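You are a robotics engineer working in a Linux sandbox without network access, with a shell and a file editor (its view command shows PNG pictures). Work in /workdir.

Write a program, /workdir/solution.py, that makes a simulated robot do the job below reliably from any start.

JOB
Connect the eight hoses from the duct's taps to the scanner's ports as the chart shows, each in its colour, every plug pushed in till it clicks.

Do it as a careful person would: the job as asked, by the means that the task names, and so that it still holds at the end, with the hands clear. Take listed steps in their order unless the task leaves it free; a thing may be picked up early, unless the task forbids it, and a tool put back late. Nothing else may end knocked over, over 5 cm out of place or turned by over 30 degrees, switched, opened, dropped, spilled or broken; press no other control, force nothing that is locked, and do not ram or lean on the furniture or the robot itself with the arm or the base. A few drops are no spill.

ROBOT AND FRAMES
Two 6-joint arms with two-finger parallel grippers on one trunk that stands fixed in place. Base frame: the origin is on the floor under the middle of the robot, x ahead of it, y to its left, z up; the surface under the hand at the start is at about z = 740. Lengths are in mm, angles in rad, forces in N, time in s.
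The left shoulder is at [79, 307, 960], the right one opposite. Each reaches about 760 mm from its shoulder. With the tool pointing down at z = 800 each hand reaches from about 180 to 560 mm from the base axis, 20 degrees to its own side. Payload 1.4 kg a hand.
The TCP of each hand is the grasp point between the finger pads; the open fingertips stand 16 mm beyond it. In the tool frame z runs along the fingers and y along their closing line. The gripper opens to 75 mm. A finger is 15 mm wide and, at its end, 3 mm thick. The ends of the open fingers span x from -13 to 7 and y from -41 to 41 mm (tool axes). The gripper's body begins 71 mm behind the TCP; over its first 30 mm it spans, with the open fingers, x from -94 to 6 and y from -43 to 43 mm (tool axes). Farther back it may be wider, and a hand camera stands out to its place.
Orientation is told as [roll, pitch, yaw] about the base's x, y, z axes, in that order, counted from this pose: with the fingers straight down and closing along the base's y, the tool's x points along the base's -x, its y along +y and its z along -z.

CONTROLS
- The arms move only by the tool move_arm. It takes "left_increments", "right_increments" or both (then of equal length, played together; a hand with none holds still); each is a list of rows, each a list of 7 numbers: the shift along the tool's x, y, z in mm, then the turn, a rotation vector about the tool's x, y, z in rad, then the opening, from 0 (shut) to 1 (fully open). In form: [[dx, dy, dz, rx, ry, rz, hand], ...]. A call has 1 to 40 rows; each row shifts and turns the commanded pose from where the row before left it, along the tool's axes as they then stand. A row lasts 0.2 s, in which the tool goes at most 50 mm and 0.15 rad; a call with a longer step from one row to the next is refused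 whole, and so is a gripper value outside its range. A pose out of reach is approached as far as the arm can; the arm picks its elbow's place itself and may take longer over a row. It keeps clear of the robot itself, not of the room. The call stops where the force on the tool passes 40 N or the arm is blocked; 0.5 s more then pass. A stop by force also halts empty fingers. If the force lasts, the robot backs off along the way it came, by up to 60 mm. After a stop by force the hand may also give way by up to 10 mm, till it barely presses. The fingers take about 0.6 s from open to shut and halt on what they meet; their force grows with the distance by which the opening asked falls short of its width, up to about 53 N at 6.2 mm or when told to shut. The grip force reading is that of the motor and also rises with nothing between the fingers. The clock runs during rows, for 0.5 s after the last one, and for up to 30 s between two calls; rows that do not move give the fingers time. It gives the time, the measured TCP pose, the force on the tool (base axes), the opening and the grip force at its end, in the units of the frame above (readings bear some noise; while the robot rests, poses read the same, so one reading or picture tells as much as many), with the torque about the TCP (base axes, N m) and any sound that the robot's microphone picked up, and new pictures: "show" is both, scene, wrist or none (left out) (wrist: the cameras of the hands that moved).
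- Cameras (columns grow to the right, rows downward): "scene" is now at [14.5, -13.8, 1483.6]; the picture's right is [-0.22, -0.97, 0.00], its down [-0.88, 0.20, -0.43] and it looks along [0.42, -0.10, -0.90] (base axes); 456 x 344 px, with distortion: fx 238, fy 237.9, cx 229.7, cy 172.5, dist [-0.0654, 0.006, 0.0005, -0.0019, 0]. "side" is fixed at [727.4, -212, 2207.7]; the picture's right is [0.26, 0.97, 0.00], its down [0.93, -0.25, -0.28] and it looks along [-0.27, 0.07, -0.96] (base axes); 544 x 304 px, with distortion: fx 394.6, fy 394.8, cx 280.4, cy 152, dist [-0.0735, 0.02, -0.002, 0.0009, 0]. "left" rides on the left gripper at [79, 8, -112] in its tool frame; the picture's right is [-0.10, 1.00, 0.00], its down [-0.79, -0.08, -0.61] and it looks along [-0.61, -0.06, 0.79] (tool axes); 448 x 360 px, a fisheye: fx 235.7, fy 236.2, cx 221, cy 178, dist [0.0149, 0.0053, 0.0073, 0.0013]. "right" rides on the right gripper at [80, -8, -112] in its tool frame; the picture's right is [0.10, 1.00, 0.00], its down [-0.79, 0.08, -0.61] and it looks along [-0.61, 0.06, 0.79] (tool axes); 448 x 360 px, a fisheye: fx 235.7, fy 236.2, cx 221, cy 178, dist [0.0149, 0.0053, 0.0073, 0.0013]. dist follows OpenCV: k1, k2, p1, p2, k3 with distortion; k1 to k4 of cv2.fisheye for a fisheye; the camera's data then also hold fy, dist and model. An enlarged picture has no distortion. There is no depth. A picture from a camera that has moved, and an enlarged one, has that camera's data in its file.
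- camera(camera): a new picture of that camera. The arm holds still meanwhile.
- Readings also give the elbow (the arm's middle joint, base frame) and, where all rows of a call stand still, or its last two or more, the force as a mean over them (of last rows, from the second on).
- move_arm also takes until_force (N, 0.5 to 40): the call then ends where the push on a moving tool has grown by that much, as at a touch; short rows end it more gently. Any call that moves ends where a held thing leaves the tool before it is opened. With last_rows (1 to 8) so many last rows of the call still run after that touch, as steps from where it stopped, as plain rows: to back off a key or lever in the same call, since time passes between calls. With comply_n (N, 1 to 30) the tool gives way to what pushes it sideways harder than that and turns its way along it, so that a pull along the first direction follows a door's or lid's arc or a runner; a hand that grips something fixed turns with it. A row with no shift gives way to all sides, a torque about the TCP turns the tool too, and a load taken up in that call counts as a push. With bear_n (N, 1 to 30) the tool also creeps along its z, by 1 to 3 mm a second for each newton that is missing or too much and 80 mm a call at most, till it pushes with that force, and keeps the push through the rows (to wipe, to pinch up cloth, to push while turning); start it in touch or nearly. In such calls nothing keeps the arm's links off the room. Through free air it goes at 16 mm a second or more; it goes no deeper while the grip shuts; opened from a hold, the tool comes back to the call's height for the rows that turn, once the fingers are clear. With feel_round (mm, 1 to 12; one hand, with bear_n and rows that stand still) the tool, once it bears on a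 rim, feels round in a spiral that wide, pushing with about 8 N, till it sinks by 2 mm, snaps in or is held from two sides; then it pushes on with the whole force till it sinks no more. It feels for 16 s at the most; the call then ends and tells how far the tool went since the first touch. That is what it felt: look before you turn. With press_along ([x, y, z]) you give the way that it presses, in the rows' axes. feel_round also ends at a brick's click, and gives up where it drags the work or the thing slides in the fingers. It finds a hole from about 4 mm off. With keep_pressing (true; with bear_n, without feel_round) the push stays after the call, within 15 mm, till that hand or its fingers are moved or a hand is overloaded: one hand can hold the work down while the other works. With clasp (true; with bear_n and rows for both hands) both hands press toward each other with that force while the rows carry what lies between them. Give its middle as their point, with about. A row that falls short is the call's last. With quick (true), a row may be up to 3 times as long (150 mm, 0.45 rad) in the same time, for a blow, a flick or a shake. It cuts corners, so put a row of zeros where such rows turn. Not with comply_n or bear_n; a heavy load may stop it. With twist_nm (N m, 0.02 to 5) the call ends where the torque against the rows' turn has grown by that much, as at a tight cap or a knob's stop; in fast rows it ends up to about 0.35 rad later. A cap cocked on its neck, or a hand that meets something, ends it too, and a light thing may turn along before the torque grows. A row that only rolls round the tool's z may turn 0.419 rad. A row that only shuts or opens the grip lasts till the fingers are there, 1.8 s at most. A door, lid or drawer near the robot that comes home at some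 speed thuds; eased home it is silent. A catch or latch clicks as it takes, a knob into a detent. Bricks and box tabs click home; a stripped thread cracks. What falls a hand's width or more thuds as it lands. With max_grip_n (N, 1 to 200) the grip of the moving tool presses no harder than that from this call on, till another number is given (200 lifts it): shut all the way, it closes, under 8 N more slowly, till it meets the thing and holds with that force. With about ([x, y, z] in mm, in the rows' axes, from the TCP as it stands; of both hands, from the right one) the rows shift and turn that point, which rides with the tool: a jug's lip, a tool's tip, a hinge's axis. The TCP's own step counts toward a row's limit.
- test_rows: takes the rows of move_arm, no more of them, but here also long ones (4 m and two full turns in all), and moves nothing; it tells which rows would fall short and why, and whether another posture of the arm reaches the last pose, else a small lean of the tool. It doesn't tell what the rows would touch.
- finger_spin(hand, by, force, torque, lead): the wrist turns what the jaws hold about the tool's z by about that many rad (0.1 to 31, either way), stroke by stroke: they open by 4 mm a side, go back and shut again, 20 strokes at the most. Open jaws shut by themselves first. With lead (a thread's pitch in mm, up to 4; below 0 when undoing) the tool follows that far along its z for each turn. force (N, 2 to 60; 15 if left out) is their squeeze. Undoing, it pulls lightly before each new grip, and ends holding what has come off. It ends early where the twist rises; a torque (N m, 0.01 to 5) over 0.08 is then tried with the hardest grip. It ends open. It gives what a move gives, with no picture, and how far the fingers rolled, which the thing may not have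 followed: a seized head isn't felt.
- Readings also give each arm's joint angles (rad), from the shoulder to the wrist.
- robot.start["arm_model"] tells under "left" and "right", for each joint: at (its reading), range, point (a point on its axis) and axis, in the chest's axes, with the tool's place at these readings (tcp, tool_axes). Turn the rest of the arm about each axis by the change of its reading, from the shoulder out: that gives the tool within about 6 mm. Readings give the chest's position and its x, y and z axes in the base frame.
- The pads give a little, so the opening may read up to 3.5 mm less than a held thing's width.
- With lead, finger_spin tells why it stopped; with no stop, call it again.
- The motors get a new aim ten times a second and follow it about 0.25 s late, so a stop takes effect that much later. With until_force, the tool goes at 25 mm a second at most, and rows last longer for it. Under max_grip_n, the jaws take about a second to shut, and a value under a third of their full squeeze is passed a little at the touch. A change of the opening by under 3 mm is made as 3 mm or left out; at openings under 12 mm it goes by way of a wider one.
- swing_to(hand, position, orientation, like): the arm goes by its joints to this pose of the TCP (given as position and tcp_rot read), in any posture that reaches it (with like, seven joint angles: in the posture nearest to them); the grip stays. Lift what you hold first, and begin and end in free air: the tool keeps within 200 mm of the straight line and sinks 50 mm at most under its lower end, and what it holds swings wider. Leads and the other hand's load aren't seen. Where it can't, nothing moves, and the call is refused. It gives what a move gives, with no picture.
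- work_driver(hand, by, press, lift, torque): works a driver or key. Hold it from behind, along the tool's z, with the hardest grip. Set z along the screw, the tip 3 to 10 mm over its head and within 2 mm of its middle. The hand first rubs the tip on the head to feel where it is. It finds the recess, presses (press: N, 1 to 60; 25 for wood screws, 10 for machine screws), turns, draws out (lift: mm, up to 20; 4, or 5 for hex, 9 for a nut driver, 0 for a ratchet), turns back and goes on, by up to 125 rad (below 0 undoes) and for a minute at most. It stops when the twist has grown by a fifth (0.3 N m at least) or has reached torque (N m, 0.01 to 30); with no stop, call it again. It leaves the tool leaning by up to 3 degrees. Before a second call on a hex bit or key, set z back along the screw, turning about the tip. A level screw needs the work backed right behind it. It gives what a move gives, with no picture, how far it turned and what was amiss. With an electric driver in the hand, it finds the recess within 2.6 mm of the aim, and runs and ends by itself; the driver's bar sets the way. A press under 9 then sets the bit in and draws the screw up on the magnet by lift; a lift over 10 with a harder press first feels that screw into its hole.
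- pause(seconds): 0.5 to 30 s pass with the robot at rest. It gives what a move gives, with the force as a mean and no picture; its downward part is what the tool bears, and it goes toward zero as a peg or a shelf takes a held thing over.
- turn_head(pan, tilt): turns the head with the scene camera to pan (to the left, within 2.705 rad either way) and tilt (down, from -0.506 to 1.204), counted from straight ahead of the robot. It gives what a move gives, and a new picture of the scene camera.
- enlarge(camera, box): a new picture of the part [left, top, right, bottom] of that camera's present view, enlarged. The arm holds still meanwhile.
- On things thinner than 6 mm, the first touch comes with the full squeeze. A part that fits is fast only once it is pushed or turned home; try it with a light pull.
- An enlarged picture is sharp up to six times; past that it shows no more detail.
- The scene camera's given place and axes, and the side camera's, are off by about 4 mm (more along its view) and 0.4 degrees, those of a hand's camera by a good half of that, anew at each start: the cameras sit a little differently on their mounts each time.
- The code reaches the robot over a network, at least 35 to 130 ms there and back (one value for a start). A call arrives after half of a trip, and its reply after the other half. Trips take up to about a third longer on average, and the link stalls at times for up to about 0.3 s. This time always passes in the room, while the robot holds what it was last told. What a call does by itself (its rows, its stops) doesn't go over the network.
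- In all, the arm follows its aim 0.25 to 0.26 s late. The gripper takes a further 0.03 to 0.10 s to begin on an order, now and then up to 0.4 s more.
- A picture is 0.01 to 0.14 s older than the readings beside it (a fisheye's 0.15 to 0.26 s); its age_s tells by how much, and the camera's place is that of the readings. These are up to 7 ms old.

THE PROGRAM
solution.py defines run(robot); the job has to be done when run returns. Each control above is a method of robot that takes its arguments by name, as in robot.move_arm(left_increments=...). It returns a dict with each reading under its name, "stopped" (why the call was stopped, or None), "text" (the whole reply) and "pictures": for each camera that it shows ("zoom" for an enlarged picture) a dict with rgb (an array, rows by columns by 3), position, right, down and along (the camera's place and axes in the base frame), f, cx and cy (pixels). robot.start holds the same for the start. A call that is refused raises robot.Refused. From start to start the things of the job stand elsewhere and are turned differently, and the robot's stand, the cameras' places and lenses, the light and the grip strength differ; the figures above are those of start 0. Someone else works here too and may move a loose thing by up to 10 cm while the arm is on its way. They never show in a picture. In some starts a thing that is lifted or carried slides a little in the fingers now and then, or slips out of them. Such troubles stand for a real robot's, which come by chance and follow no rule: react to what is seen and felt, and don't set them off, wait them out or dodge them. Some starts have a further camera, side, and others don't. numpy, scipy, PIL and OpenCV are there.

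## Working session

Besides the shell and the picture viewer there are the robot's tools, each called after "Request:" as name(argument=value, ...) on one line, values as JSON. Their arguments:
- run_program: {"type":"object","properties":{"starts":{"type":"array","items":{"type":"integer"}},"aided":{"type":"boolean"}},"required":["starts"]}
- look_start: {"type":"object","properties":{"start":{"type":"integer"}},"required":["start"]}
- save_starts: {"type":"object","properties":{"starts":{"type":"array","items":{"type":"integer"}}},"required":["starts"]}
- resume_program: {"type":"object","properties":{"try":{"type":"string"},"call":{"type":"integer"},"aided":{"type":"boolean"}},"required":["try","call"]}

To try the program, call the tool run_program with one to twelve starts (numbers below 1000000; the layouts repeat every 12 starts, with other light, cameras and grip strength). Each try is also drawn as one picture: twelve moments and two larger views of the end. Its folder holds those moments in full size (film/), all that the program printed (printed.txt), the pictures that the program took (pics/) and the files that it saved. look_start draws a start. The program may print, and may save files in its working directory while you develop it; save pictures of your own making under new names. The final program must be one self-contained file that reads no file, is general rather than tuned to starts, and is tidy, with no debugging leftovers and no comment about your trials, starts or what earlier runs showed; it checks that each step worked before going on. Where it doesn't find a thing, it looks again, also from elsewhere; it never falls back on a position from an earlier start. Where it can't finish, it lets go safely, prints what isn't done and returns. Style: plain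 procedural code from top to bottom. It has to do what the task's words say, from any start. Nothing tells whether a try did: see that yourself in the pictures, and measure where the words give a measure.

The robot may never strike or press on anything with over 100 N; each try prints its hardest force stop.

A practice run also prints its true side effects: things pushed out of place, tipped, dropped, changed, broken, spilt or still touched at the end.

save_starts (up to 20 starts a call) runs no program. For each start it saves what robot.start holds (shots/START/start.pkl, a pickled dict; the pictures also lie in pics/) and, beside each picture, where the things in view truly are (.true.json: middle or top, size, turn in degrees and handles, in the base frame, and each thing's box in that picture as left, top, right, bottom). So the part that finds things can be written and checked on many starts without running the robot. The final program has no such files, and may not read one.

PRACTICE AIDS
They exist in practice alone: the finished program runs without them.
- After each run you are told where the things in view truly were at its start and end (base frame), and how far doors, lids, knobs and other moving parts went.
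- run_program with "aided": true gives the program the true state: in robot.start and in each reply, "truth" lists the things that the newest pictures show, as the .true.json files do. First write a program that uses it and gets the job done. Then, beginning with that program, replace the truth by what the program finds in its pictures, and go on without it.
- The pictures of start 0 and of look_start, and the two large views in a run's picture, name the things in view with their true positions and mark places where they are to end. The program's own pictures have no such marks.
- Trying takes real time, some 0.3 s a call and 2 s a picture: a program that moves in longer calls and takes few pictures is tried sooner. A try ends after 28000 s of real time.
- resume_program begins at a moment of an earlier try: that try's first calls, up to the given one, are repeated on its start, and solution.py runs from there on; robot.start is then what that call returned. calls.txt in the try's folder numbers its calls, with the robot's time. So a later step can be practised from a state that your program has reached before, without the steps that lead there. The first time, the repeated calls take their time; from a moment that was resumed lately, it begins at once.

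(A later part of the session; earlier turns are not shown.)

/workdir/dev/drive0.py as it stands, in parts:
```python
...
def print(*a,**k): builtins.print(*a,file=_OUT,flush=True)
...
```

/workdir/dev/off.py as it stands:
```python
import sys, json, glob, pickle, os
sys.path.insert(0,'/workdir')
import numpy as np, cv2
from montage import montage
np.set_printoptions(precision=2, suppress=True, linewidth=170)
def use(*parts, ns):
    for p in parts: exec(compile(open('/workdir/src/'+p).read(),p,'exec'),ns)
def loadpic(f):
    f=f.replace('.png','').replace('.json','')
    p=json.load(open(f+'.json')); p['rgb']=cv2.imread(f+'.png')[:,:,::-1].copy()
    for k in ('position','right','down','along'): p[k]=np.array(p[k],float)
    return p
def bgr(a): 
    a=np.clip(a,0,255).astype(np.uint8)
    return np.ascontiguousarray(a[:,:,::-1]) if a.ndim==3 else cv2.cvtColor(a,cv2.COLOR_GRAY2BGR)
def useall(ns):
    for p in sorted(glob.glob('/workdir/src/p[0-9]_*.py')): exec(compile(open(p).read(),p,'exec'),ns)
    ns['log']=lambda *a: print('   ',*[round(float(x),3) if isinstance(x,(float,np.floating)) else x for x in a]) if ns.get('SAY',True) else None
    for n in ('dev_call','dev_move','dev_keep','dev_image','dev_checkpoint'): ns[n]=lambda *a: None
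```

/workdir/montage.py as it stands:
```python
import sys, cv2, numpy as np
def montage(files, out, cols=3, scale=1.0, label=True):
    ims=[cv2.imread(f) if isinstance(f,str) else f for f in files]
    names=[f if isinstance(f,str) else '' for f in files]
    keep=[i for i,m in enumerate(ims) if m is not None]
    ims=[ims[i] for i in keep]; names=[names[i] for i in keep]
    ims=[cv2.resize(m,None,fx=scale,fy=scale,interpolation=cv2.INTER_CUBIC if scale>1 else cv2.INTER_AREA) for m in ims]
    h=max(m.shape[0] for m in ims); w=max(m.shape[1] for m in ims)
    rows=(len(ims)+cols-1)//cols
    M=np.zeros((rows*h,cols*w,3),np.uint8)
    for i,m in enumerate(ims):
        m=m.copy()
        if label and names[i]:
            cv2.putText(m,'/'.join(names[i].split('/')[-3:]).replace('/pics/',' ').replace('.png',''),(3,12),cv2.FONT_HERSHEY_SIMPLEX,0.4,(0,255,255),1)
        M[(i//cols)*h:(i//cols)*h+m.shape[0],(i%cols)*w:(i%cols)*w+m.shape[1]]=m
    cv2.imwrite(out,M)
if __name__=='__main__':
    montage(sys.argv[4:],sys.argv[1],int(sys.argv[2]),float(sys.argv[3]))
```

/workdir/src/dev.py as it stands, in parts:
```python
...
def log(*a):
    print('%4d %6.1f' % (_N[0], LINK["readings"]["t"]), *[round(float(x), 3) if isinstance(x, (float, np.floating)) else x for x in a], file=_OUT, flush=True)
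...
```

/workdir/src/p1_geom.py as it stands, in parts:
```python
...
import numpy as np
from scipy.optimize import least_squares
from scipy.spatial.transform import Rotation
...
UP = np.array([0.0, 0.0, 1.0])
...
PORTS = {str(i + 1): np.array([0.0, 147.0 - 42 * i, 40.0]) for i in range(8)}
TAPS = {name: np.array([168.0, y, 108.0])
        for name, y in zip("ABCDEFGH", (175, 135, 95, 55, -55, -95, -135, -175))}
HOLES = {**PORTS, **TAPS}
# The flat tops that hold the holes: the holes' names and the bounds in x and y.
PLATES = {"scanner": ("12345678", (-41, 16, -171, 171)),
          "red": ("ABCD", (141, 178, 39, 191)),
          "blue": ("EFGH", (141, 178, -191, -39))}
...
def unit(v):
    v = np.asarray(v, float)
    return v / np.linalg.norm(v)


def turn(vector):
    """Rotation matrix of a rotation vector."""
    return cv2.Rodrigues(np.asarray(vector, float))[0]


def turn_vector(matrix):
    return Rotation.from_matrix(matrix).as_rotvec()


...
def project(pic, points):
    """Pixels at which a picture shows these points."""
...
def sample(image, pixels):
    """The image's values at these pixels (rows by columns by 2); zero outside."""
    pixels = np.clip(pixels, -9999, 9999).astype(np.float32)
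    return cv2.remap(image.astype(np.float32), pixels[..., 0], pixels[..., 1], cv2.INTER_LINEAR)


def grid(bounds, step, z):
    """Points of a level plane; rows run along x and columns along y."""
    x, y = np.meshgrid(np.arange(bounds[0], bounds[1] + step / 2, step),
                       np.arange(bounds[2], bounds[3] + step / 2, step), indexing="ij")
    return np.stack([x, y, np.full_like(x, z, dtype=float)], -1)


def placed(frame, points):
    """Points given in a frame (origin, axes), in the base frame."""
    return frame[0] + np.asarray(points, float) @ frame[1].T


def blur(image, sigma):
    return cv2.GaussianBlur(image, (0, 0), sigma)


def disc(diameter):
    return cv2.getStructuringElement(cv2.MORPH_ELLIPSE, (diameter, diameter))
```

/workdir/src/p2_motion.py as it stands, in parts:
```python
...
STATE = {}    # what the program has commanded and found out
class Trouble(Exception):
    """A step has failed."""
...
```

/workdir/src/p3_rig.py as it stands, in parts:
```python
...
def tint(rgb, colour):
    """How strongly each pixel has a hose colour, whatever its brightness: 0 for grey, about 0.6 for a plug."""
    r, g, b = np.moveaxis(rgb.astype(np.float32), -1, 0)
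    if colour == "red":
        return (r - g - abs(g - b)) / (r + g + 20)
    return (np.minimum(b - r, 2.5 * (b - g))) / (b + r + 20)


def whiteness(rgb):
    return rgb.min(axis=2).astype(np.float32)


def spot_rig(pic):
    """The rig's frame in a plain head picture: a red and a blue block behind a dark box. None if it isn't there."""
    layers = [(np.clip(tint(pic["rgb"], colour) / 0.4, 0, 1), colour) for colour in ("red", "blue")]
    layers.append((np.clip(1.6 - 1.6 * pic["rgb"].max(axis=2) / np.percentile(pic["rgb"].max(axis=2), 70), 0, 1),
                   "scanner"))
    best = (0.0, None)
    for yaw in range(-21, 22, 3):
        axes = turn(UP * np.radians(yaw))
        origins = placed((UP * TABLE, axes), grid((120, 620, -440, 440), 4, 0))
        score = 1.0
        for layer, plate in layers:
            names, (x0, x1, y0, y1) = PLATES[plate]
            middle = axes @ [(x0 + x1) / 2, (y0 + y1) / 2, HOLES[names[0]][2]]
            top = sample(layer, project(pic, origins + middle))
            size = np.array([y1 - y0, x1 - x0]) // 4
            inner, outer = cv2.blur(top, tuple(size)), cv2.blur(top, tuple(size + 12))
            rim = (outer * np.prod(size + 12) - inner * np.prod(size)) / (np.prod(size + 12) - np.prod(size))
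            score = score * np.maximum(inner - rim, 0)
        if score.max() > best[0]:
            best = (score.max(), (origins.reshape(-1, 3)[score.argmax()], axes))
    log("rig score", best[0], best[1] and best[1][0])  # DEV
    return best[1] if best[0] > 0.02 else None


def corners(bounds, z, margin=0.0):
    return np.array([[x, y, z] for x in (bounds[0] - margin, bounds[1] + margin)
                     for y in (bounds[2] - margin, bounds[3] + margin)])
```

```bash
cd /workdir; cat dev/mot0.py; cat dev/e7.py dev/e8.py | head -150; ls runs/013_start24/pics runs/011_start0/pics runs/010_start0/pics runs/009_start0/pics | grep png | tr '\n' ' '
```

```text
CMD={}; CEN={'left':np.zeros(6),'right':np.zeros(6)}; FF={'left':np.zeros(6),'right':np.zeros(6)}
KJ=np.array([80,80,80,10,10,10.]); DJ=np.array([.007,.011,.010,.011,.010,.009])
def qnow(h): return G['arm'][h].ik(*pose(h),joints(h))[0]
def jac(h,q,pt=None):
    p,R,P,A=G['arm'][h].fk(q,True)
    return np.c_[np.cross(A,(p if pt is None else pt)-P)/1000,A]
def sendq(Q,n=None,step=35,turn=0.12,**kw):
    q0={h:G['arm'][h].ik(*CMD[h],qnow(h))[0] for h in Q}; m0={h:qnow(h) for h in Q}
    n=n or 1
    while True:
        a={}; worst=0
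        for h in Q:
            P=[CMD[h]]+[G['arm'][h].fk(q0[h]+(Q[h]-q0[h])*(i+1)/n) for i in range(n)]
            rows=np.array([[*(u[1].T@(v[0]-u[0])),*logr(u[1].T@v[1]),G['grip'][h]] for u,v in zip(P,P[1:])])
            worst=max(worst,np.linalg.norm(rows[:,:3],axis=1).max()/step,np.linalg.norm(rows[:,3:6],axis=1).max()/turn)
            a[h+'_increments']=rows.tolist()
        if worst<=1: break
        n=max(n+1,int(n*worst))
    r=call('move_arm',**a,**kw)
    for h in Q:
        CMD[h]=pose(h) if r['stopped'] else G['arm'][h].fk(Q[h])
        if r['stopped'] or FF[h].any(): continue
        q=qnow(h); lag=Q[h]-q; mv=q-m0[h]
        CEN[h]=np.where(abs(mv)>0.004,lag-np.sign(mv)*DJ,np.clip(CEN[h],lag-DJ*1.2,lag+DJ*1.2)).clip(-.03,.03)
    return r
def aimq(h,p,R,F=None,pt=None):
    A=G['arm'][h]; q=qnow(h); qt,ok=A.ik(np.array(p,float),R,q); dq=qt-q
    if not ok: print('IK FAIL')
    FF[h]=np.zeros(6) if F is None else jac(h,qt,pt)[:,:3]@np.array(F,float)/KJ
    return qt+CEN[h]+np.clip(dq/0.001,-1,1)*DJ+FF[h]
def servo(h,p,R,F=None,pt=None,say=True,**kw):
    p=np.array(p,float); r=sendq({h:aimq(h,p,R,F,pt)},**kw); pp,RR=pose(h)
    if say: print('servo',h[0],p,'err',pp-p,np.degrees(logr(RR@R.T)).round(1),'cen',np.round(1000*CEN[h]).astype(int),'F',r[h+'_force'],'w',r[h+'_grip_width'],'t',r['t'])
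    return r
def start(robot):
    setup(robot)
    if 'arm_model' not in robot.start: G['arm']={h:Arm(AM[h]) for h in AM}
    for h in('left','right'): CMD[h]=(pose(h)[0],R0.copy() if robot.start['t']<0.01 else pose(h)[1])
def tp(i):
    t=[t for t in LOG[-1][2]['truth'] if 'plug' in t['name']][i]
    a=np.radians(t['yaw']+90); b=np.radians(t['tilt'])
    return np.array(t['centre'],float),np.array([np.cos(a)*np.sin(b),np.sin(a)*np.sin(b),-np.cos(b)])
def fine(h,p,R,k=3,tol=0.6):
    for i in range(k):
        RR=pose(h)[1]
        servo(h,p,RR if np.linalg.norm(logr(RR@R.T))<0.012 else R)
        if np.linalg.norm(pose(h)[0]-p)<tol: break
AM={'left': {'at': [-0.36198, 0.1131, 0.0, 1.616, 1.40761, 1.57935, -0.35954], 'range': [[-2.58309, 3.01942], [-1.53589, 2.05949], [0.0, 0.0], [0.03491, 3.05433], [-1.53589, 1.53589], [0.03491, 3.10669], [-2.05949, 2.05949]], 'point': [[60.0, 300.0, -40.9], [78.7, 307.1, 0.0], [78.7, 307.1, 0.0], [106.6, 317.6, 262.3], [341.7, 406.6, 282.9], [379.0, 420.8, 209.1], [342.1, 407.1, 173.6]], 'axis': [[0.0, 0.0, -1.0], [-0.3541, 0.9352, 0.0], [0.0, 0.0, 0.0], [-0.3541, 0.9352, 0.0], [-0.3541, 0.9352, 0.0], [0.9352, 0.3541, 0.0048], [-0.0015, -0.0096, 1.0]], 'slides': [False, False, False, False, False, False, False], 'tcp': [298.3, 408.3, 42.5], 'tool_axes': [[-1.0, -0.0024, -0.0016], [-0.0024, 1.0, 0.0096], [0.0015, 0.0096, -1.0]]}, 'right': {'at': [0.04643, 0.22637, 0.0, 1.60815, 1.29922, 1.56434, 0.0452], 'range': [[-2.58309, 3.01942], [-1.53589, 2.05949], [0.0, 0.0], [0.03491, 3.05433], [-1.53589, 1.53589], [0.03491, 3.10669], [-2.05949, 2.05949]], 'point': [[60.0, -300.0, -40.9], [80.0, -299.0, 0.0], [80.0, -299.0, 0.0], [139.1, -296.3, 257.3], [391.0, -284.6, 251.3], [431.1, -282.7, 177.7], [391.9, -284.3, 142.1]], 'axis': [[0.0, 0.0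, 1.0], [-0.0464, 0.9989, 0.0], [0.0, 0.0, 0.0], [-0.0464, 0.9989, 0.0], [-0.0464, 0.9989, 0.0], [-0.9989, -0.0464, -0.008], [0.0077, 0.0068, -0.9999]], 'slides': [False, False, False, False, False, False, False], 'tcp': [348.9, -283.5, 10.7], 'tool_axes': [[-1.0, -0.0013, -0.0077], [-0.0014, 1.0, 0.0068], [0.0077, 0.0068, -0.9999]]}}
def pathq(h,qs,**kw):
    P=[CMD[h]]+[G['arm'][h].fk(q) for q in qs]
    rows=[[float(x) for x in [*(u[1].T@(v[0]-u[0])),*logr(u[1].T@v[1]),G['grip'][h]]] for u,v in zip(P,P[1:])]
    r=call('move_arm',**{h+'_increments':rows},**kw)
    CMD[h]=pose(h) if r['stopped'] else P[-1]
    return r
def push(h,F,hold=4,dz=3):
    q=qnow(h); p,R=pose(h); qt=G['arm'][h].ik(p-[0,0,dz],R,q)[0]; d=qt-q+jac(h,q,p-[0,0,20])[:,:3]@np.array(F,float)/KJ
    n=int(np.ceil(np.linalg.norm(G['arm'][h].fk(q+d)[0]-p)/25))
    r=pathq(h,[q+d*s for s in [0]+list(np.arange(1,n+1)/n)+[1]*hold+list(np.arange(n-1,0,-1)/n)+[0.5/n]])
    print('push',F,'moved',pose(h)[0]-p,np.degrees(logr(pose(h)[1]@R.T)).round(1),'F',r[h+'_force'],'w',r[h+'_grip_width'],'t',r['t'])
def run(robot):
    start(robot); h='left'; G['grip'][h]=0
    def look(): zoom('right',[180,90,260,170]); cam('scene'); c,a=tp(1); print('   true',c,a,c+a*22.5)
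    u=np.array([np.cos(-.52),np.sin(-.52),0])
    for V in (4,7,10,14,18,23,28,34):
        push(h,u*V*0.3-[0,0,V]); look()
    grip(h,0.35); 
    p,R=pose(h); servo(h,p-R[:,2]*80,R); cam('right'); zoom_at('scene',[386,-46,780],40)
    save()
def run(robot):
    start(robot); G['grip']={'left':0.2,'right':0.2}
    S={'left':1,'right':-1}
    sendq({h:aimq(h,[400,S[h]*170,920.],toolR(-S[h]*30,55)) for h in S})
    base={h:G['arm'][h].ik(*CMD[h],qnow(h))[0] for h in S}
    for j,st in ((1,.003),(3,.003),(4,.003),(0,.002),(2,.003)):
        out={h:[] for h in S}; p0={h:pose(h)[0] for h in S}; q0={h:qnow(h) for h in S}
        for k in list(range(1,13))+list(range(11,-9,-1))+list(range(-7,1)):
            sendq({h:base[h]+np.eye(6)[j]*k*st for h in S})
            for h in S:
                J=jac(h,q0[h])[j,:3]; out[h].append(round((pose(h)[0]-p0[h])@J/(J@J),1))
        for h in S: print(j,h,' '.join('%.0f'%x for x in out[h]))
    if robot.start['left_position'][0]==298.5:
        sendq({'right':aimq('right',[250,-450,1000.],toolR(0,0)),'left':aimq('left',[400,0,1050.],toolR(-90,55))})
        call('turn_head',pan=0,tilt=0.8)
        sendq({'left':aimq('left',[420,-20,1000.],toolR(-75,55))}); pic=cam('scene')
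        u=project(pic,pose('left')[0]-pose('left')[1][:,2]*90)[0]; zoom('scene',[u[0]-80,u[1]-60,u[0]+80,u[1]+60])
        sendq({'left':aimq('left',[450,50,950.],toolR(-20,55)),'right':aimq('right',[380,-130,1000.],toolR(70,55))}); cam('right')
        sendq({'left':aimq('left',[450,50,950.],toolR(-70,55)),'right':aimq('right',[400,-100,1000.],toolR(70,55))}); cam('right')
    save()
000_left.png 000_right.png 000_scene.png 000_side.png 008_zoom.png 014_scene.png 018_scene.png 023_scene.png 024_zoom.png 025_zoom.png 000_left.png 000_right.png 000_scene.png 000_side.png 013_scene.png 017_scene.png 022_scene.png 023_zoom.png 024_zoom.png 025_scene.png 027_zoom.png 028_zoom.png 029_scene.png 031_zoom.png 032_zoom.png 033_scene.png 035_zoom.png 036_zoom.png 037_scene.png 039_zoom.png 040_zoom.png 041_scene.png 043_zoom.png 044_zoom.png 045_scene.png 047_zoom.png 048_zoom.png 049_scene.png 051_zoom.png 052_zoom.png 053_scene.png 055_zoom.png 056_zoom.png 057_scene.png 059_zoom.png 060_zoom.png 061_scene.png 063_zoom.png 064_zoom.png 065_scene.png 070_zoom.png 071_scene.png 073_zoom.png 074_scene.png 076_zoom.png 077_scene.png 079_zoom.png 080_scene.png 082_zoom.png 083_scene.png 085_zoom.png 086_scene.png 088_zoom.png 089_scene.png 091_zoom.png 092_scene.png 095_right.png 000_left.png 000_right.png 000_scene.png 000_side.png 002_scene.png 003_zoom.png 004_zoom.png 005_zoom.png 006_zoom.png 007_zoom.png 008_zoom.png 009_zoom.png 010_zoom.png 011_zoom.png 014_zoom.png 017_zoom.png 019_zoom.png 021_zoom.png 023_zoom.png 025_zoom.png 
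```

View /workdir/start0/pics/000_scene.png

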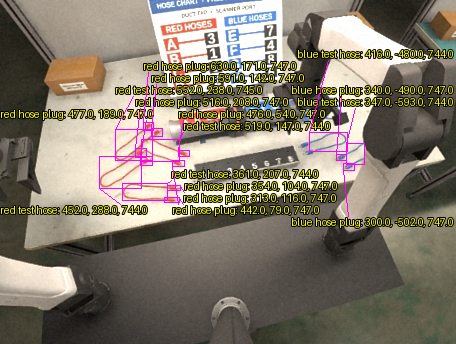

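```bash
cd /workdir; python3 montage.py tmp/m.png 3 0.6 runs/013_start24/pics/00[3-9]_zoom.png runs/013_start24/pics/01[01]_zoom.png; python3 -c "
import cv2,json
for n in ('003','007','008','014'):
    print(cv2.imread('runs/013_start24/pics/%s_zoom.png'%n).shape, {k:v for k,v in json.load(open('runs/013_start24/pics/%s_zoom.json'%n)).items()})
"; cat runs/013_start24/calls.txt | cut -c1-200 | head -30
```

```text
(347, 456, 3) {'position': [27.4, 0.1, 1495.3], 'right': [0.0011, -1.0, 0.0], 'down': [-0.8135, -0.0009, -0.5816], 'along': [0.5816, 0.0006, -0.8135], 'f': 1469.5, 'cx': 111.4, 'cy': -60.5, 'age_s': 0.027}
(347, 456, 3) {'position': [27.4, 0.1, 1495.3], 'right': [0.0011, -1.0, 0.0], 'down': [-0.8135, -0.0009, -0.5816], 'along': [0.5816, 0.0006, -0.8135], 'f': 782.3, 'cx': 82.6, 'cy': 446.2, 'age_s': 0.036}
(347, 456, 3) {'position': [27.4, 0.1, 1495.3], 'right': [0.0011, -1.0, 0.0], 'down': [-0.8135, -0.0009, -0.5816], 'along': [0.5816, 0.0006, -0.8135], 'f': 1042.1, 'cx': 492.6, 'cy': -11.4, 'age_s': 0.029}
(448, 448, 3) {'position': [422.4, 175.6, 1031.5], 'right': [-0.8201, 0.5699, -0.0522], 'down': [0.5595, 0.8176, 0.1359], 'along': [0.1201, 0.0823, -0.9893], 'f': 660.7, 'cx': 218.7, 'cy': 282.8, 'age_s': 0.211}
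1 2.0 s move_arm
2 3.1 s turn_head
3 3.3 s enlarge
4 3.3 s enlarge
5 3.4 s enlarge
6 3.4 s enlarge
7 3.5 s enlarge
8 3.5 s enlarge
9 3.6 s enlarge
10 3.6 s enlarge
11 3.7 s enlarge
12 6.7 s move_arm
13 7.5 s move_arm
14 7.5 s enlarge
15 8.3 s move_arm
16 8.3 s enlarge
17 9.5 s move_arm
18 9.5 s enlarge
19 10.2 s move_arm
20 10.3 s enlarge
21 11.2 s move_arm
22 11.3 s enlarge
23 12.4 s move_arm
24 12.5 s enlarge
25 14.1 s swing_to
26 14.8 s move_arm
27 15.6 s move_arm
28 16.4 s move_arm
29 17.1 s move_arm
30 17.9 s move_arm
```

View /workdir/tmp/m.png

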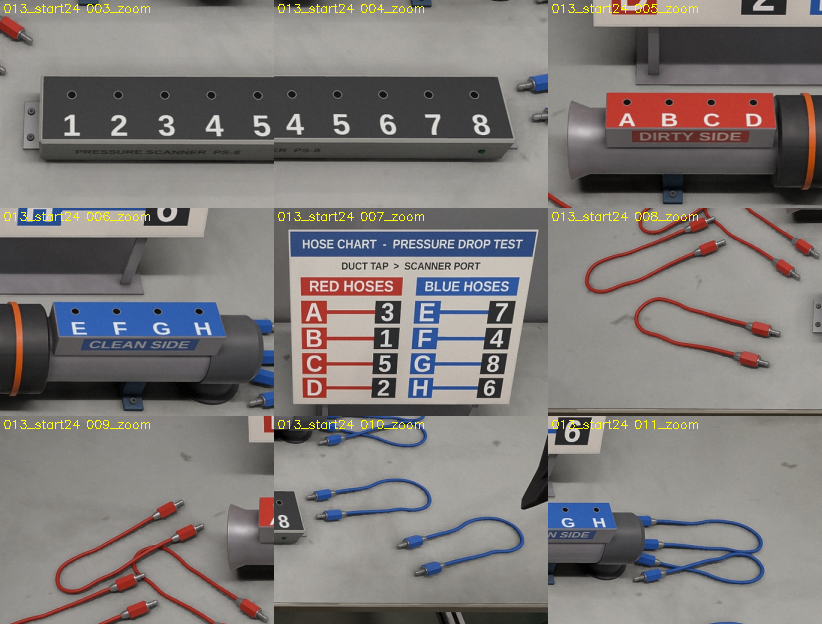

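```bash
cd /workdir; grep -l "feel_round\|bear_n" dev/*.py; grep -n "feel_round\|bear_n" dev/*.py | cut -c1-260; cat dev/e6.py | cut -c1-240; for r in 007_start0 009_start0 010_start0; do echo $r; grep -i -n "feel\|felt\|spiral" runs/$r/printed.txt | cut -c1-400; done
```

```text
dev/e4.py
dev/t5.py
dev/e4.py:17:    rel('left',[0,0,0],n=2,bear_n=25,feel_round=4,press_along=d); zoom('left',[161,60,281,180]); zoom('right',[150,60,290,200]); cam('scene'); truth(3)
dev/t5.py:12:    if 'bear_n' in k or 'until_force' in k: print(r['text'])
def run(robot):
    start(robot); h='left'
    R=toolR(74,-35); P=np.array([354,104,747.])
    G['grip']['left']=0.45
    sendq({'right':aimq('right',[250,-400,1000.],toolR(0,0)),'left':aimq('left',[330,200,900.],toolR(40,-10))})
    servo(h,P-R[:,2]*10+[0,0,40],R)
    fine(h,P-R[:,2]*9+[0,0,5],R)
    grip('left',0)
    servo(h,P+[0,0,200],R)
    H=np.array([386.3,-46.5,780]); R=toolR(-30,55)
    servo(h,H+[0,0,130],R)
    servo('right',[400,-180,880],toolR(90,45))
    servo(h,H+[0,0,65],R); cam('scene'); c,a=tp(1); print(c,a)
    R=rotv(np.cross(a,[0,0,-1]))@pose(h)[1]
    fine(h,H+[0,0,55],R); cam('scene'); c,a=tp(1); print(c,a)
    p=pose(h)[0]+H+[0,0,4]-(c+a*22.5)
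    fine(h,p,R,4); cam('scene'); c,a=tp(1); print(c,a,c+a*22.5)
    def look(): zoom('left',[181,80,261,160]); zoom('right',[180,90,260,170]); cam('scene'); c,a=tp(1); print('   true',c,a,c+a*22.5)
    look()
    for dz in (3,6,9,12):
        servo(h,p-[0,0,dz],R); look()
    for F in (5,10,15,20,25,30):
        pp=pose(h)[0]; pp[:2]=p[:2]
        servo(h,pp-[0,0,3],R,F=[0,0,-F],n=3); look()
    save()
007_start0
009_start0
010_start0
```

```bash
cd /workdir; python3 montage.py tmp/m.png 3 0.8 runs/009_start0/pics/008_zoom.png runs/009_start0/pics/024_zoom.png runs/010_start0/pics/023_zoom.png runs/010_start0/pics/027_zoom.png runs/010_start0/pics/028_zoom.png runs/013_start24/pics/019_zoom.png
```

```text
(no output)
```

View /workdir/tmp/m.png

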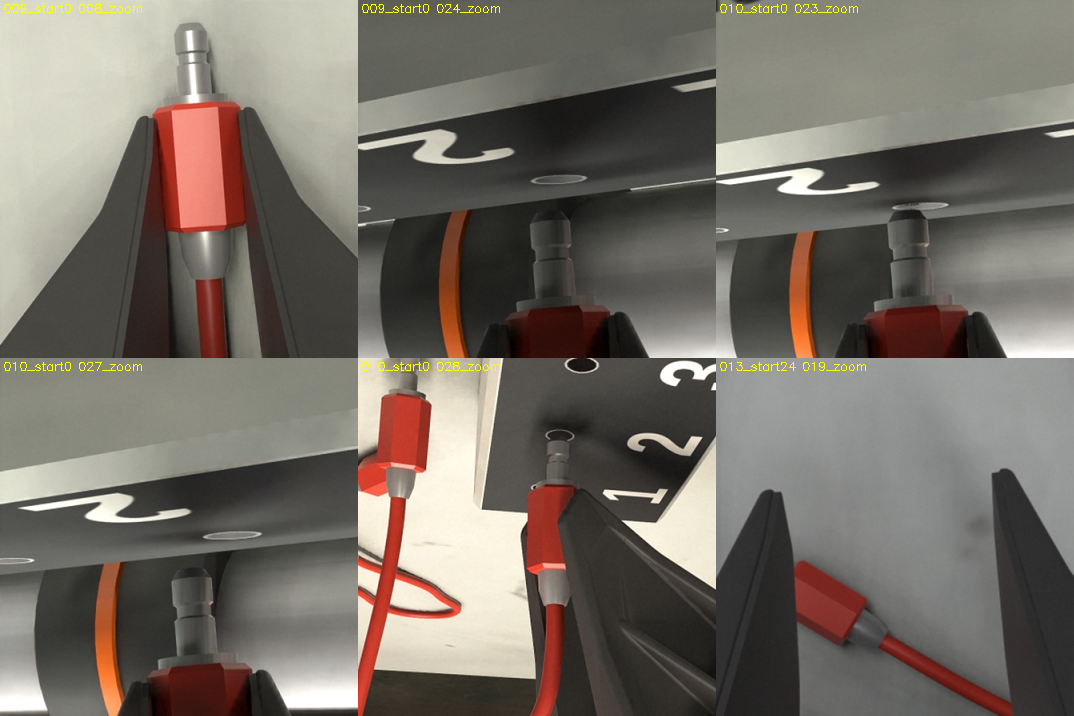

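```bash
cd /workdir; cat dev/e4.py | cut -c1-260; cut -c1-330 runs/007_start0/printed.txt | tail -22; tail -5 runs/007_start0/calls.txt
```

```text
def run(robot):
    setup(robot)
    R=toolR(74,-35); P=np.array([354,104,747.])
    G['grip']['left']=0.45
    goto2({'right':([250,-400,1000],toolR(0,0)),'left':([330,200,900],toolR(40,-10))})
    goto('left',P-R[:,2]*10+[0,0,40],R,fix=0)
    goto('left',P-R[:,2]*9+[0,0,2],R,fix=0)
    grip('left',0)
    goto('left',P+[0,0,200],R,fix=0)
    H=np.array([386.3,-46.5,780]); R=toolR(-30,55)
    goto('left',H+[0,0,130],R,fix=0)
    goto2({'left':(H+[0,0,65],R),'right':([400,-180,880],toolR(90,45))}); cam('scene'); truth(3)
    rel('left',H+[0,0,22.5+20]-tplug(1)); cam('left'); zoom('left',[131,60,311,240]); cam('right'); zoom('right',[150,60,290,200]); zoom_at('scene',H,40); truth(3)
    rel('left',H+[0,0,22.5+5]-tplug(1)); zoom('left',[161,60,281,180]); zoom('right',[150,60,290,200]); cam('scene'); truth(3)
    rel('left',[0,0,-12],n=4,until_force=5); zoom('left',[161,60,281,180]); zoom('right',[150,60,290,200]); cam('scene'); truth(3)
    d=[float(x) for x in pose('left')[1].T@[0,0,-1]]
    rel('left',[0,0,0],n=2,bear_n=25,feel_round=4,press_along=d); zoom('left',[161,60,281,180]); zoom('right',[150,60,290,200]); cam('scene'); truth(3)
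    grip('left',0.3); rel('left',-pose('left')[1][:,2]*80,n=4); cam('right');  zoom_at('scene',H,60); truth(3)
    save()
26 37.1 s camera
27 38.4 s move_arm
28 39.8 s move_arm
29 39.8 s camera
30 39.9 s enlarge
```

```bash
cd /workdir; cat >> dev/off.py <<'EOF'
def fake_close_up(ns, files):
    pics=[loadpic(f) for f in files]
    def close_up(camera, points, least=76):
        def q(p):
            u=ns['project'](p,np.reshape(points,(-1,3))); h,w=p['rgb'].shape[:2]
            return ((u[:,0]>0)&(u[:,0]<w)&(u[:,1]>0)&(u[:,1]<h)).mean()+p['f']*1e-5
        return max(pics,key=q)
    ns['close_up']=close_up
    return pics
EOF
cat > dev/o1.py <<'EOF'
import sys; sys.path.insert(0,'/workdir/dev')
from off import *
useall(globals()); SAY=False
ims=[]
for s in (24,26,31,35):
    d='/workdir/runs/013_start%d/pics/'%s
    rig=spot_rig(loadpic(d+'002_scene')); pic=loadpic(d+'007_zoom')
    for lean in (12,20):
        a=np.radians(lean); u,v=np.meshgrid(np.arange(260,-260,-1.),np.arange(400,-20,-1.))
        P=np.stack([288+v*np.sin(a),u,40+v*np.cos(a)],-1)
        ims.append(bgr(sample(pic['rgb'],project(pic,placed(rig,P)))))
cv2.imwrite('/workdir/tmp/m.png',cv2.resize(np.vstack([np.hstack(ims[0::2]),np.hstack(ims[1::2])]),None,fx=.7,fy=.7,interpolation=cv2.INTER_AREA))
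EOF
python3 dev/o1.py
```

```text
(no output)
```

View /workdir/tmp/m.png

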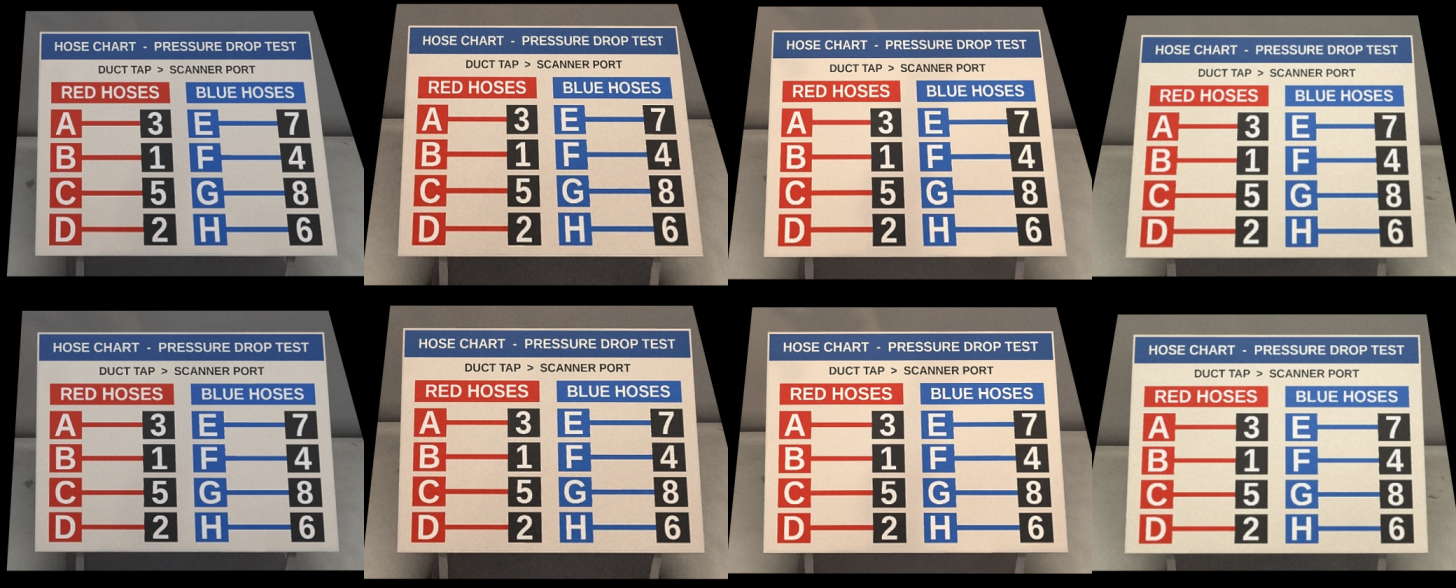

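```bash
cd /workdir; python3 - <<'EOF'
s=open('src/p3_rig.py').read()
i=s.index('def corners(')
s=s[:i]+'''def head_view(points, rows, columns):
    """What the head camera sees at a grid of points, pieced together from so many enlarged pictures."""
    strips = []
    for strip in np.array_split(points, rows):
        tiles = []
        for tile in np.array_split(strip, columns, axis=1):
            pic = close_up("scene", tile[::len(tile) - 1, ::tile.shape[1] - 1])
            tiles.append(sample(pic["rgb"], project(pic, tile)))
        strips.append(np.hstack(tiles))
    return np.vstack(strips)


def peak(score):
    """Row and column of the highest score, to a fraction of a pixel, and that score."""
    r, c = np.unravel_index(score[1:-1, 1:-1].argmax(), np.subtract(score.shape, 2))
    lines = score[r:r + 3, c + 1], score[r + 1, c:c + 3]
    fraction = [np.clip((b - a) / max(4 * m - 2 * a - 2 * b, 1e-9), -1, 1) for a, m, b in lines]
    return np.add((r + 1, c + 1), fraction), score[r + 1, c + 1]


def study_plate(rig, plate):
    """Finds a plate's holes in enlarged pictures; returns the frame that fits them and the plate's look."""
    names, bounds = PLATES[plate]
    holes = np.array([HOLES[name] for name in names])
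    area = np.add(bounds, (-18, 18, -18, 18))
    white = whiteness(head_view(placed(rig, grid(area, 0.5, holes[0, 2])), 1, len(names) // 4))
    radius = np.linalg.norm(grid((-7, 7, -7, 7), 0.5, 0), axis=2)
    ring = blur(np.select([radius < 3.2, radius < 4.1], [0.0, 1.0], 0.4).astype(np.float32), 1.0)
    score = np.pad(cv2.matchTemplate(white, ring, cv2.TM_CCOEFF_NORMED), 14)
    cells = ((holes[:, :2] - area[::2]) * 2).astype(int)
    spread = cv2.dilate(score, disc(7))
    cells += peak(sum(spread[r - 32:r + 33, c - 32:c + 33] for r, c in cells))[0].astype(int) - 32
    cells = np.clip(cells, 8, np.subtract(score.shape, 9))
    peaks = [peak(score[r - 8:r + 9, c - 8:c + 9]) for r, c in cells]
    log(plate, "holes", np.round([p[1] for p in peaks], 2))  # DEV
    if min(p[1] for p in peaks) < 0.3:
        raise Trouble(f"the holes of the {plate} plate are not all in view")
    found = (cells - 8 + [p[0] for p in peaks]) / 2 + area[::2]
    known, seen = holes[:, :2] @ [1, 1j], found @ [1, 1j]
    factor, offset = np.polyfit(known, seen, 1)
    log("   fit", abs(factor), np.degrees(np.angle(factor)), np.round(abs(factor * known + offset - seen), 2))  # DEV
    where = grid(bounds, 0.5, 0)[..., :2] @ [1, 1j] * factor + offset - area[::2] @ [1, 1j]
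    look = sample(white, 2 * np.stack([where.imag, where.real], -1))
    axes = rig[1] @ turn(UP * np.angle(factor))
    middle = placed(rig, [*found.mean(0), holes[0, 2]])
    return (middle - axes @ holes.mean(0), axes), look


def glyphs(white, heights):
    """The white signs of such heights (pixels) in an upright picture: (row, column, shape) of each."""
    white = np.clip(white, 0, 255).astype(np.uint8)
    mask = cv2.threshold(white, 0, 1, cv2.THRESH_OTSU)[1]
    _, labels, boxes, _ = cv2.connectedComponentsWithStats(mask, connectivity=4)
    signs = []
    for label, (x, y, w, h, size) in enumerate(boxes):
        if label and heights[0] <= h <= heights[1] and 0.2 * h < w < 1.4 * h and size > 0.25 * w * h:
            shape = blur(cv2.resize((labels[y:y + h, x:x + w] == label).astype(np.float32), (24, 24)), 1.2).ravel()
            signs.append((y + h / 2, x + w / 2, unit(shape - shape.mean() + 1e-6)))
    return signs


def read_chart(rig):
    """The chart's rows as (tap, port, colour); its signs are compared with those printed beside the holes."""
    known = {}
    for plate, (names, bounds) in PLATES.items():
        for name in names:
            row, column = ((HOLES[name][:2] - bounds[::2]) * 2).astype(int)
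            signs = glyphs(STATE["look"][plate][2:row - 10, max(column - 32, 2):column + 30][::-1, ::-1], (16, 70))
            if not signs:
                raise Trouble(f"the sign of hole {name} is not in view")
            known[name] = min(signs, key=lambda sign: abs(sign[1] - 30))[2]
    board = placed((np.array([288.0, 0, 40]), turn([0, np.radians(-69), 0])), grid((20, 290, -220, 220), 1, 0))
    rgb = head_view(placed(rig, board), 1, 1)[::-1, ::-1]
    letters, digits = [], []
    for row, column, shape in glyphs(whiteness(rgb), (24, 48)):
        tile = rgb[max(int(row) - 18, 0):int(row) + 18, max(int(column) - 20, 0):int(column) + 20]
        shares = {colour: (tint(tile, colour) > 0.25).mean() for colour in ("red", "blue")}
        colour = max(shares, key=shares.get)
        (letters if shares[colour] > 0.25 else digits).append((row, column, shape, colour))
    if len(letters) != len(TAPS) or len(digits) != len(PORTS):
        raise Trouble("the chart is not wholly in view")
    taps, ports = ([list(names)[k] for k in linear_sum_assignment(
        [[-sign[2] @ known[name] for name in names] for sign in signs])[1]]
        for signs, names in ((letters, TAPS), (digits, PORTS)))
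    log("chart", np.round([s[2] @ known[n] for s, n in zip(letters + digits, taps + ports)], 2))  # DEV
    apart = [[5 * abs(d[0] - l[0]) + (d[1] - l[1] if d[1] > l[1] else 9999) ** 1.1 for d in digits] for l in letters]
    return [(taps[i], ports[j], letters[i][3]) for i, j in zip(*linear_sum_assignment(apart))]


def study_rig():
    """Finds the rig, keeps the frame and look of each plate, and returns the chart's rows."""
    trouble = Trouble("the rig is not in view")
    for pan, tilt in ((0, 0.95), (0.3, 0.85), (-0.3, 0.85), (0, 1.1), (0, 0.7)):
        rig = spot_rig(turn_head(pan, tilt))
        if rig is not None:
            try:
                studied = {plate: study_plate(rig, plate) for plate in PLATES}
                STATE["frame"] = {plate: frame for plate, (frame, _) in studied.items()}
                STATE["look"] = {plate: look for plate, (_, look) in studied.items()}
                return read_chart(STATE["frame"]["scanner"])
            except Trouble as error:
                trouble = error
    raise trouble
'''
open('src/p3_rig.py','w').write(s)
s=open('src/p1_geom.py').read()
s=s.replace('import least_squares','import least_squares, linear_sum_assignment')
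open('src/p1_geom.py','w').write(s)
EOF
cat > dev/o2.py <<'EOF'
import sys; sys.path.insert(0,'/workdir/dev')
from off import *
useall(globals()); SAY=len(sys.argv)>1
ims=[]; out={}
for s in range(24,36):
    d='/workdir/runs/013_start%d/pics/'%s
    fake_close_up(globals(),[d+'%03d_zoom'%k for k in range(3,8)])
    turn_head=lambda *a: loadpic(d+'002_scene')
    try: ch=study_rig()
    except Trouble as e: print(s,e); continue
    print(s,' '.join(a+b+c[0] for a,b,c in sorted(ch)),[ (f[0][:2].round(1).tolist(),round(np.degrees(turn_vector(f[1])[2]),1)) for f in STATE['frame'].values()])
    out[s%12]=dict(frame=STATE['frame'],look=STATE['look'])
    if s<28: ims.append(np.vstack([STATE['look']['scanner'][::-1,::-1][:,:610],np.hstack([STATE['look'][c][::-1,::-1] for c in ('red','blue')])]))
pickle.dump(out,open('/workdir/tmp/rigs.pkl','wb'))
cv2.imwrite('/workdir/tmp/m.png',bgr(np.vstack([np.hstack(ims[:2]),np.hstack(ims[2:])])))
EOF
python3 dev/o2.py; python3 dev/o2.py v | head -18
```

```text
24 A3r B1r C5r D2r E7b F4b G8b H6b [([393.4, -150.5], np.float64(-0.2)), ([391.4, -150.8], np.float64(-0.1)), ([391.6, -149.9], np.float64(-0.1))]
25 A3r B1r C5r D2r E7b F4b G8b H6b [([388.8, -145.4], np.float64(0.1)), ([387.1, -145.4], np.float64(0.1)), ([387.0, -144.7], np.float64(0.1))]
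26 A3r B1r C5r D2r E7b F4b G8b H6b [([287.1, -96.4], np.float64(-0.0)), ([287.7, -95.5], np.float64(-0.1)), ([287.4, -96.8], np.float64(-0.1))]
27 A3r B1r C8b D2r E7b F4b G5r H6b [([391.8, -104.9], np.float64(0.2)), ([391.2, -104.8], np.float64(0.3)), ([391.1, -105.4], np.float64(0.3))]
28 A3r B1r C8b D2r E7b F4b G5r H6b [([381.9, -50.3], np.float64(-0.2)), ([381.7, -49.6], np.float64(-0.1)), ([381.4, -50.3], np.float64(-0.1))]
29 A3r B1r C5r D2r E7b F4b G8b H6b [([334.5, -147.2], np.float64(0.2)), ([331.1, -148.3], np.float64(0.2)), ([330.9, -145.0], np.float64(0.1))]
30 A3r B1r C8b D2r E7b F4b G5r H6b [([387.0, 49.0], np.float64(-0.1)), ([384.8, 48.1], np.float64(-0.1)), ([384.6, 50.0], np.float64(-0.1))]
31 A3r B1r C5r D2r E7b F4b G8b H6b [([337.3, -104.9], np.float64(-0.1)), ([335.7, -105.2], np.float64(0.0)), ([335.5, -104.4], np.float64(0.0))]
32 A3r B1r C5r D2r E7b F4b G8b H6b [([287.4, -52.5], np.float64(0.0)), ([283.9, -53.7], np.float64(-0.0)), ([283.9, -50.7], np.float64(-0.0))]
33 A3r B1r C8b D2r E4b F7b G5r H6b [([390.2, -1.6], np.float64(-0.2)), ([389.8, -1.3], np.float64(-0.3)), ([389.5, -1.7], np.float64(-0.3))]
34 A3r B1r C5r D2r E7b F4b G8b H6b [([388.8, -103.5], np.float64(0.0)), ([387.7, -102.9], np.float64(-0.0)), ([387.9, -103.3], np.float64(-0.0))]
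35 A3r B1r C5r D2r E4b F7b G8b H6b [([439.6, 3.4], np.float64(0.2)), ([436.5, 2.4], np.float64(0.1)), ([436.6, 4.5], np.float64(0.1))]
    rig score 0.23 [ 396. -148.  740.]
    scanner holes [0.84 0.86 0.9  0.9  0.88 0.89 0.91 0.91]
       fit 0.999 -0.157 [0.08 0.02 0.06 0.1  0.06 0.03 0.02 0.05]
    red holes [0.9  0.91 0.9  0.88]
       fit 0.995 -0.073 [0.01 0.01 0.01 0.01]
    blue holes [0.92 0.91 0.93 0.93]
       fit 0.997 -0.071 [0.02 0.03 0.01 0.02]
    chart [0.8  0.45 0.52 0.72 0.6  0.39 0.78 0.88 0.96 0.93 0.98 0.98 0.96 0.94 0.99 0.94]
24 A3r B1r C5r D2r E7b F4b G8b H6b [([393.4, -150.5], np.float64(-0.2)), ([391.4, -150.8], np.float64(-0.1)), ([391.6, -149.9], np.float64(-0.1))]
    rig score 0.241 [ 392. -144.  740.]
    scanner holes [0.91 0.89 0.88 0.89 0.89 0.91 0.91 0.93]
       fit 1.0 0.083 [0.02 0.01 0.03 0.04 0.06 0.03 0.01 0.04]
    red holes [0.89 0.89 0.89 0.87]
       fit 0.996 0.13 [0.01 0.02 0.01 0.  ]
    blue holes [0.95 0.92 0.91 0.92]
       fit 0.997 0.137 [0.01 0.01 0.03 0.02]
    chart [0.61 0.81 0.86 0.53 0.65 0.37 0.86 0.77 0.97 0.94 0.97 0.96 0.98 0.92 0.99 0.94]
25 A3r B1r C5r D2r E7b F4b G8b H6b [([388.8, -145.4], np.float64(0.1)), ([387.1, -145.4], np.float64(0.1)), ([387.0, -144.7], np.float64(0.1))]
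```

View /workdir/tmp/m.png

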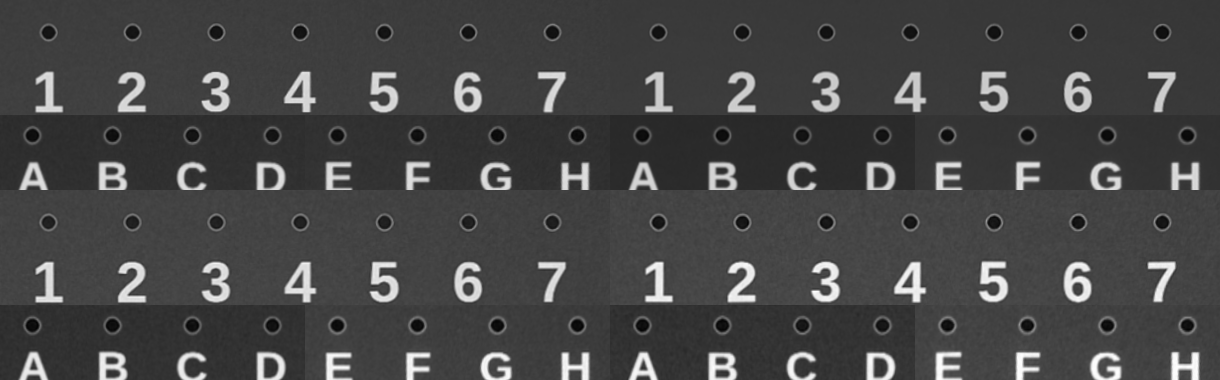

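```bash
cd /workdir; cat > dev/o3.py <<'EOF'
import sys; sys.path.insert(0,'/workdir/dev')
from off import *
useall(globals()); R=pickle.load(open('/workdir/tmp/rigs.pkl','rb'))
ims=[]
for s in (24,35):
    d='/workdir/runs/013_start%d/pics/'%s
    fake_close_up(globals(),[d+'%03d_zoom'%k for k in range(3,8)])
    a=head_view(placed(R[s%12]['frame']['red'],grid((130,190,25,205),1/3,108)),1,1)[::-1,::-1]
    b=head_view(placed(R[s%12]['frame']['scanner'],grid((-55,30,5,185),1/3,40)),1,1)[::-1,::-1]
    im=bgr(np.vstack([a,b]))
    for x in range(130,191,10): cv2.putText(im,str(x),(0,(190-x)*3+3),0,.35,(0,255,255)); cv2.line(im,(22,(190-x)*3),(540,(190-x)*3),(0,255,255)) if x in(140,180) else 0
    for x in range(-50,31,10): cv2.putText(im,str(x),(0,181+(30-x)*3+3),0,.35,(0,255,255)); cv2.line(im,(22,181+(30-x)*3),(540,181+(30-x)*3),(0,255,255)) if x in(-40,20) else 0
    ims.append(im)
cv2.imwrite('/workdir/tmp/m.png',np.hstack(ims))
EOF
python3 dev/o3.py
```

```text
(no output)
```

View /workdir/tmp/m.png

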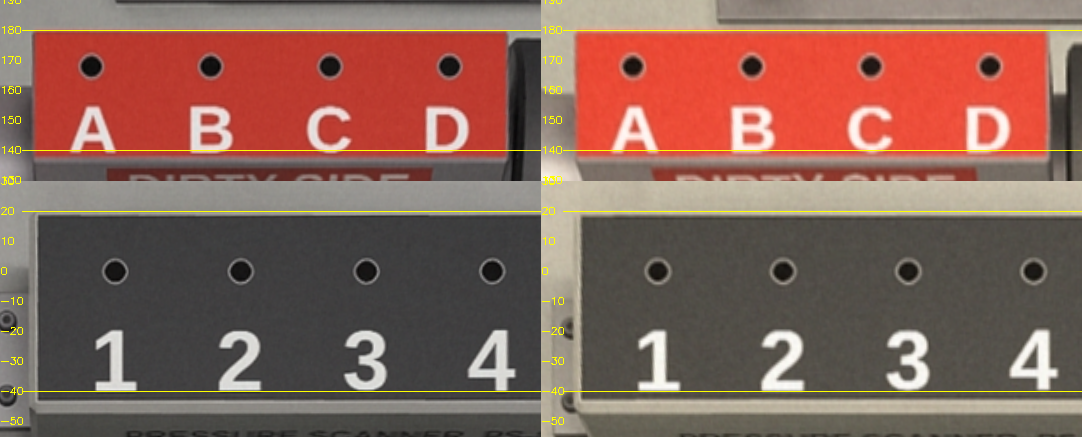

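```bash
cd /workdir; sed -i 's/(-41, 16, -171, 171)/(-42, 16, -171, 171)/; s/(141, 178, /(138.5, 178, /' src/p1_geom.py; sed -i 's|size = np.array(\[y1 - y0, x1 - x0\]) // 4|size = np.array([y1 - y0, x1 - x0], int) // 4|' src/p3_rig.py;  python3 dev/o2.py v | grep -v "holes\|fit\|rig score" | cut -c1-130
```

```text
    chart [0.98 0.97 0.98 0.97 0.98 0.97 0.99 0.98 0.96 0.93 0.98 0.98 0.96 0.94 0.99 0.94]
24 A3r B1r C5r D2r E7b F4b G8b H6b [([393.4, -150.5], np.float64(-0.2)), ([391.4, -150.8], np.float64(-0.1)), ([391.6, -149.9], np
    chart [0.98 0.99 0.97 0.98 0.98 0.98 0.97 0.98 0.97 0.94 0.97 0.96 0.98 0.92 0.99 0.94]
25 A3r B1r C5r D2r E7b F4b G8b H6b [([388.8, -145.4], np.float64(0.1)), ([387.1, -145.4], np.float64(0.1)), ([387.0, -144.7], np.f
    chart [0.96 0.98 0.96 0.98 0.96 0.97 0.98 0.96 0.98 0.97 0.99 0.96 0.99 0.95 0.97 0.97]
26 A3r B1r C5r D2r E7b F4b G8b H6b [([287.1, -96.4], np.float64(-0.0)), ([287.7, -95.5], np.float64(-0.1)), ([287.4, -96.8], np.fl
    chart [0.96 0.98 0.99 0.96 0.95 0.98 0.97 0.99 0.96 0.97 0.97 0.98 0.96 0.92 0.98 0.96]
27 A3r B1r C5r D2r E7b F4b G8b H6b [([391.8, -104.9], np.float64(0.2)), ([391.2, -104.8], np.float64(0.3)), ([391.1, -105.4], np.f
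    chart [0.98 0.98 0.95 0.99 0.96 0.92 0.99 0.95 0.98 0.98 0.99 0.96 0.97 0.84 0.99 0.95]
28 A3r B1r C5r D2r E7b F4b G8b H6b [([381.9, -50.3], np.float64(-0.2)), ([381.7, -49.6], np.float64(-0.1)), ([381.4, -50.3], np.fl
    chart [0.99 0.96 0.94 0.98 0.96 0.92 0.96 0.99 0.98 0.94 0.97 0.93 0.98 0.89 0.98 0.93]
29 A3r B1r C5r D2r E7b F4b G8b H6b [([334.5, -147.2], np.float64(0.2)), ([331.1, -148.3], np.float64(0.2)), ([330.9, -145.0], np.f
    chart [0.92 0.98 0.92 0.99 0.96 0.98 0.93 0.96 0.98 0.98 0.95 0.97 0.97 0.98 0.95 0.95]
30 A3r B1r C5r D2r E7b F4b G8b H6b [([387.0, 49.0], np.float64(-0.1)), ([384.8, 48.1], np.float64(-0.1)), ([384.6, 50.0], np.float
    chart [0.99 0.97 0.93 0.98 0.99 0.98 0.97 0.99 0.97 0.96 0.95 0.98 0.98 0.89 0.96 0.99]
31 A3r B1r C5r D2r E7b F4b G8b H6b [([337.3, -104.9], np.float64(-0.1)), ([335.7, -105.2], np.float64(0.0)), ([335.5, -104.4], np.
    chart [0.96 0.98 0.98 0.94 0.99 0.98 0.97 0.97 0.99 0.96 0.99 0.97 0.98 0.91 0.99 0.95]
32 A3r B1r C5r D2r E7b F4b G8b H6b [([287.4, -52.5], np.float64(0.0)), ([283.9, -53.7], np.float64(-0.0)), ([283.9, -50.7], np.flo
    chart [0.95 0.97 0.98 0.96 0.97 0.98 0.92 0.98 0.98 0.98 0.99 0.98 0.98 0.94 0.99 0.98]
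33 A3r B1r C5r D2r E7b F4b G8b H6b [([390.2, -1.6], np.float64(-0.2)), ([389.8, -1.3], np.float64(-0.3)), ([389.5, -1.7], np.float
    chart [0.98 0.98 0.97 0.99 0.98 0.96 0.94 0.97 0.98 0.97 0.97 0.96 0.98 0.96 0.99 0.96]
34 A3r B1r C5r D2r E7b F4b G8b H6b [([388.8, -103.5], np.float64(0.0)), ([387.7, -102.9], np.float64(-0.0)), ([387.9, -103.3], np.
    chart [0.98 0.97 0.93 0.95 0.96 0.95 0.95 0.96 0.96 0.99 0.99 0.98 0.98 0.98 0.98 0.98]
35 A3r B1r C5r D2r E7b F4b G8b H6b [([439.6, 3.4], np.float64(0.2)), ([436.5, 2.4], np.float64(0.1)), ([436.6, 4.5], np.float64(0.
```

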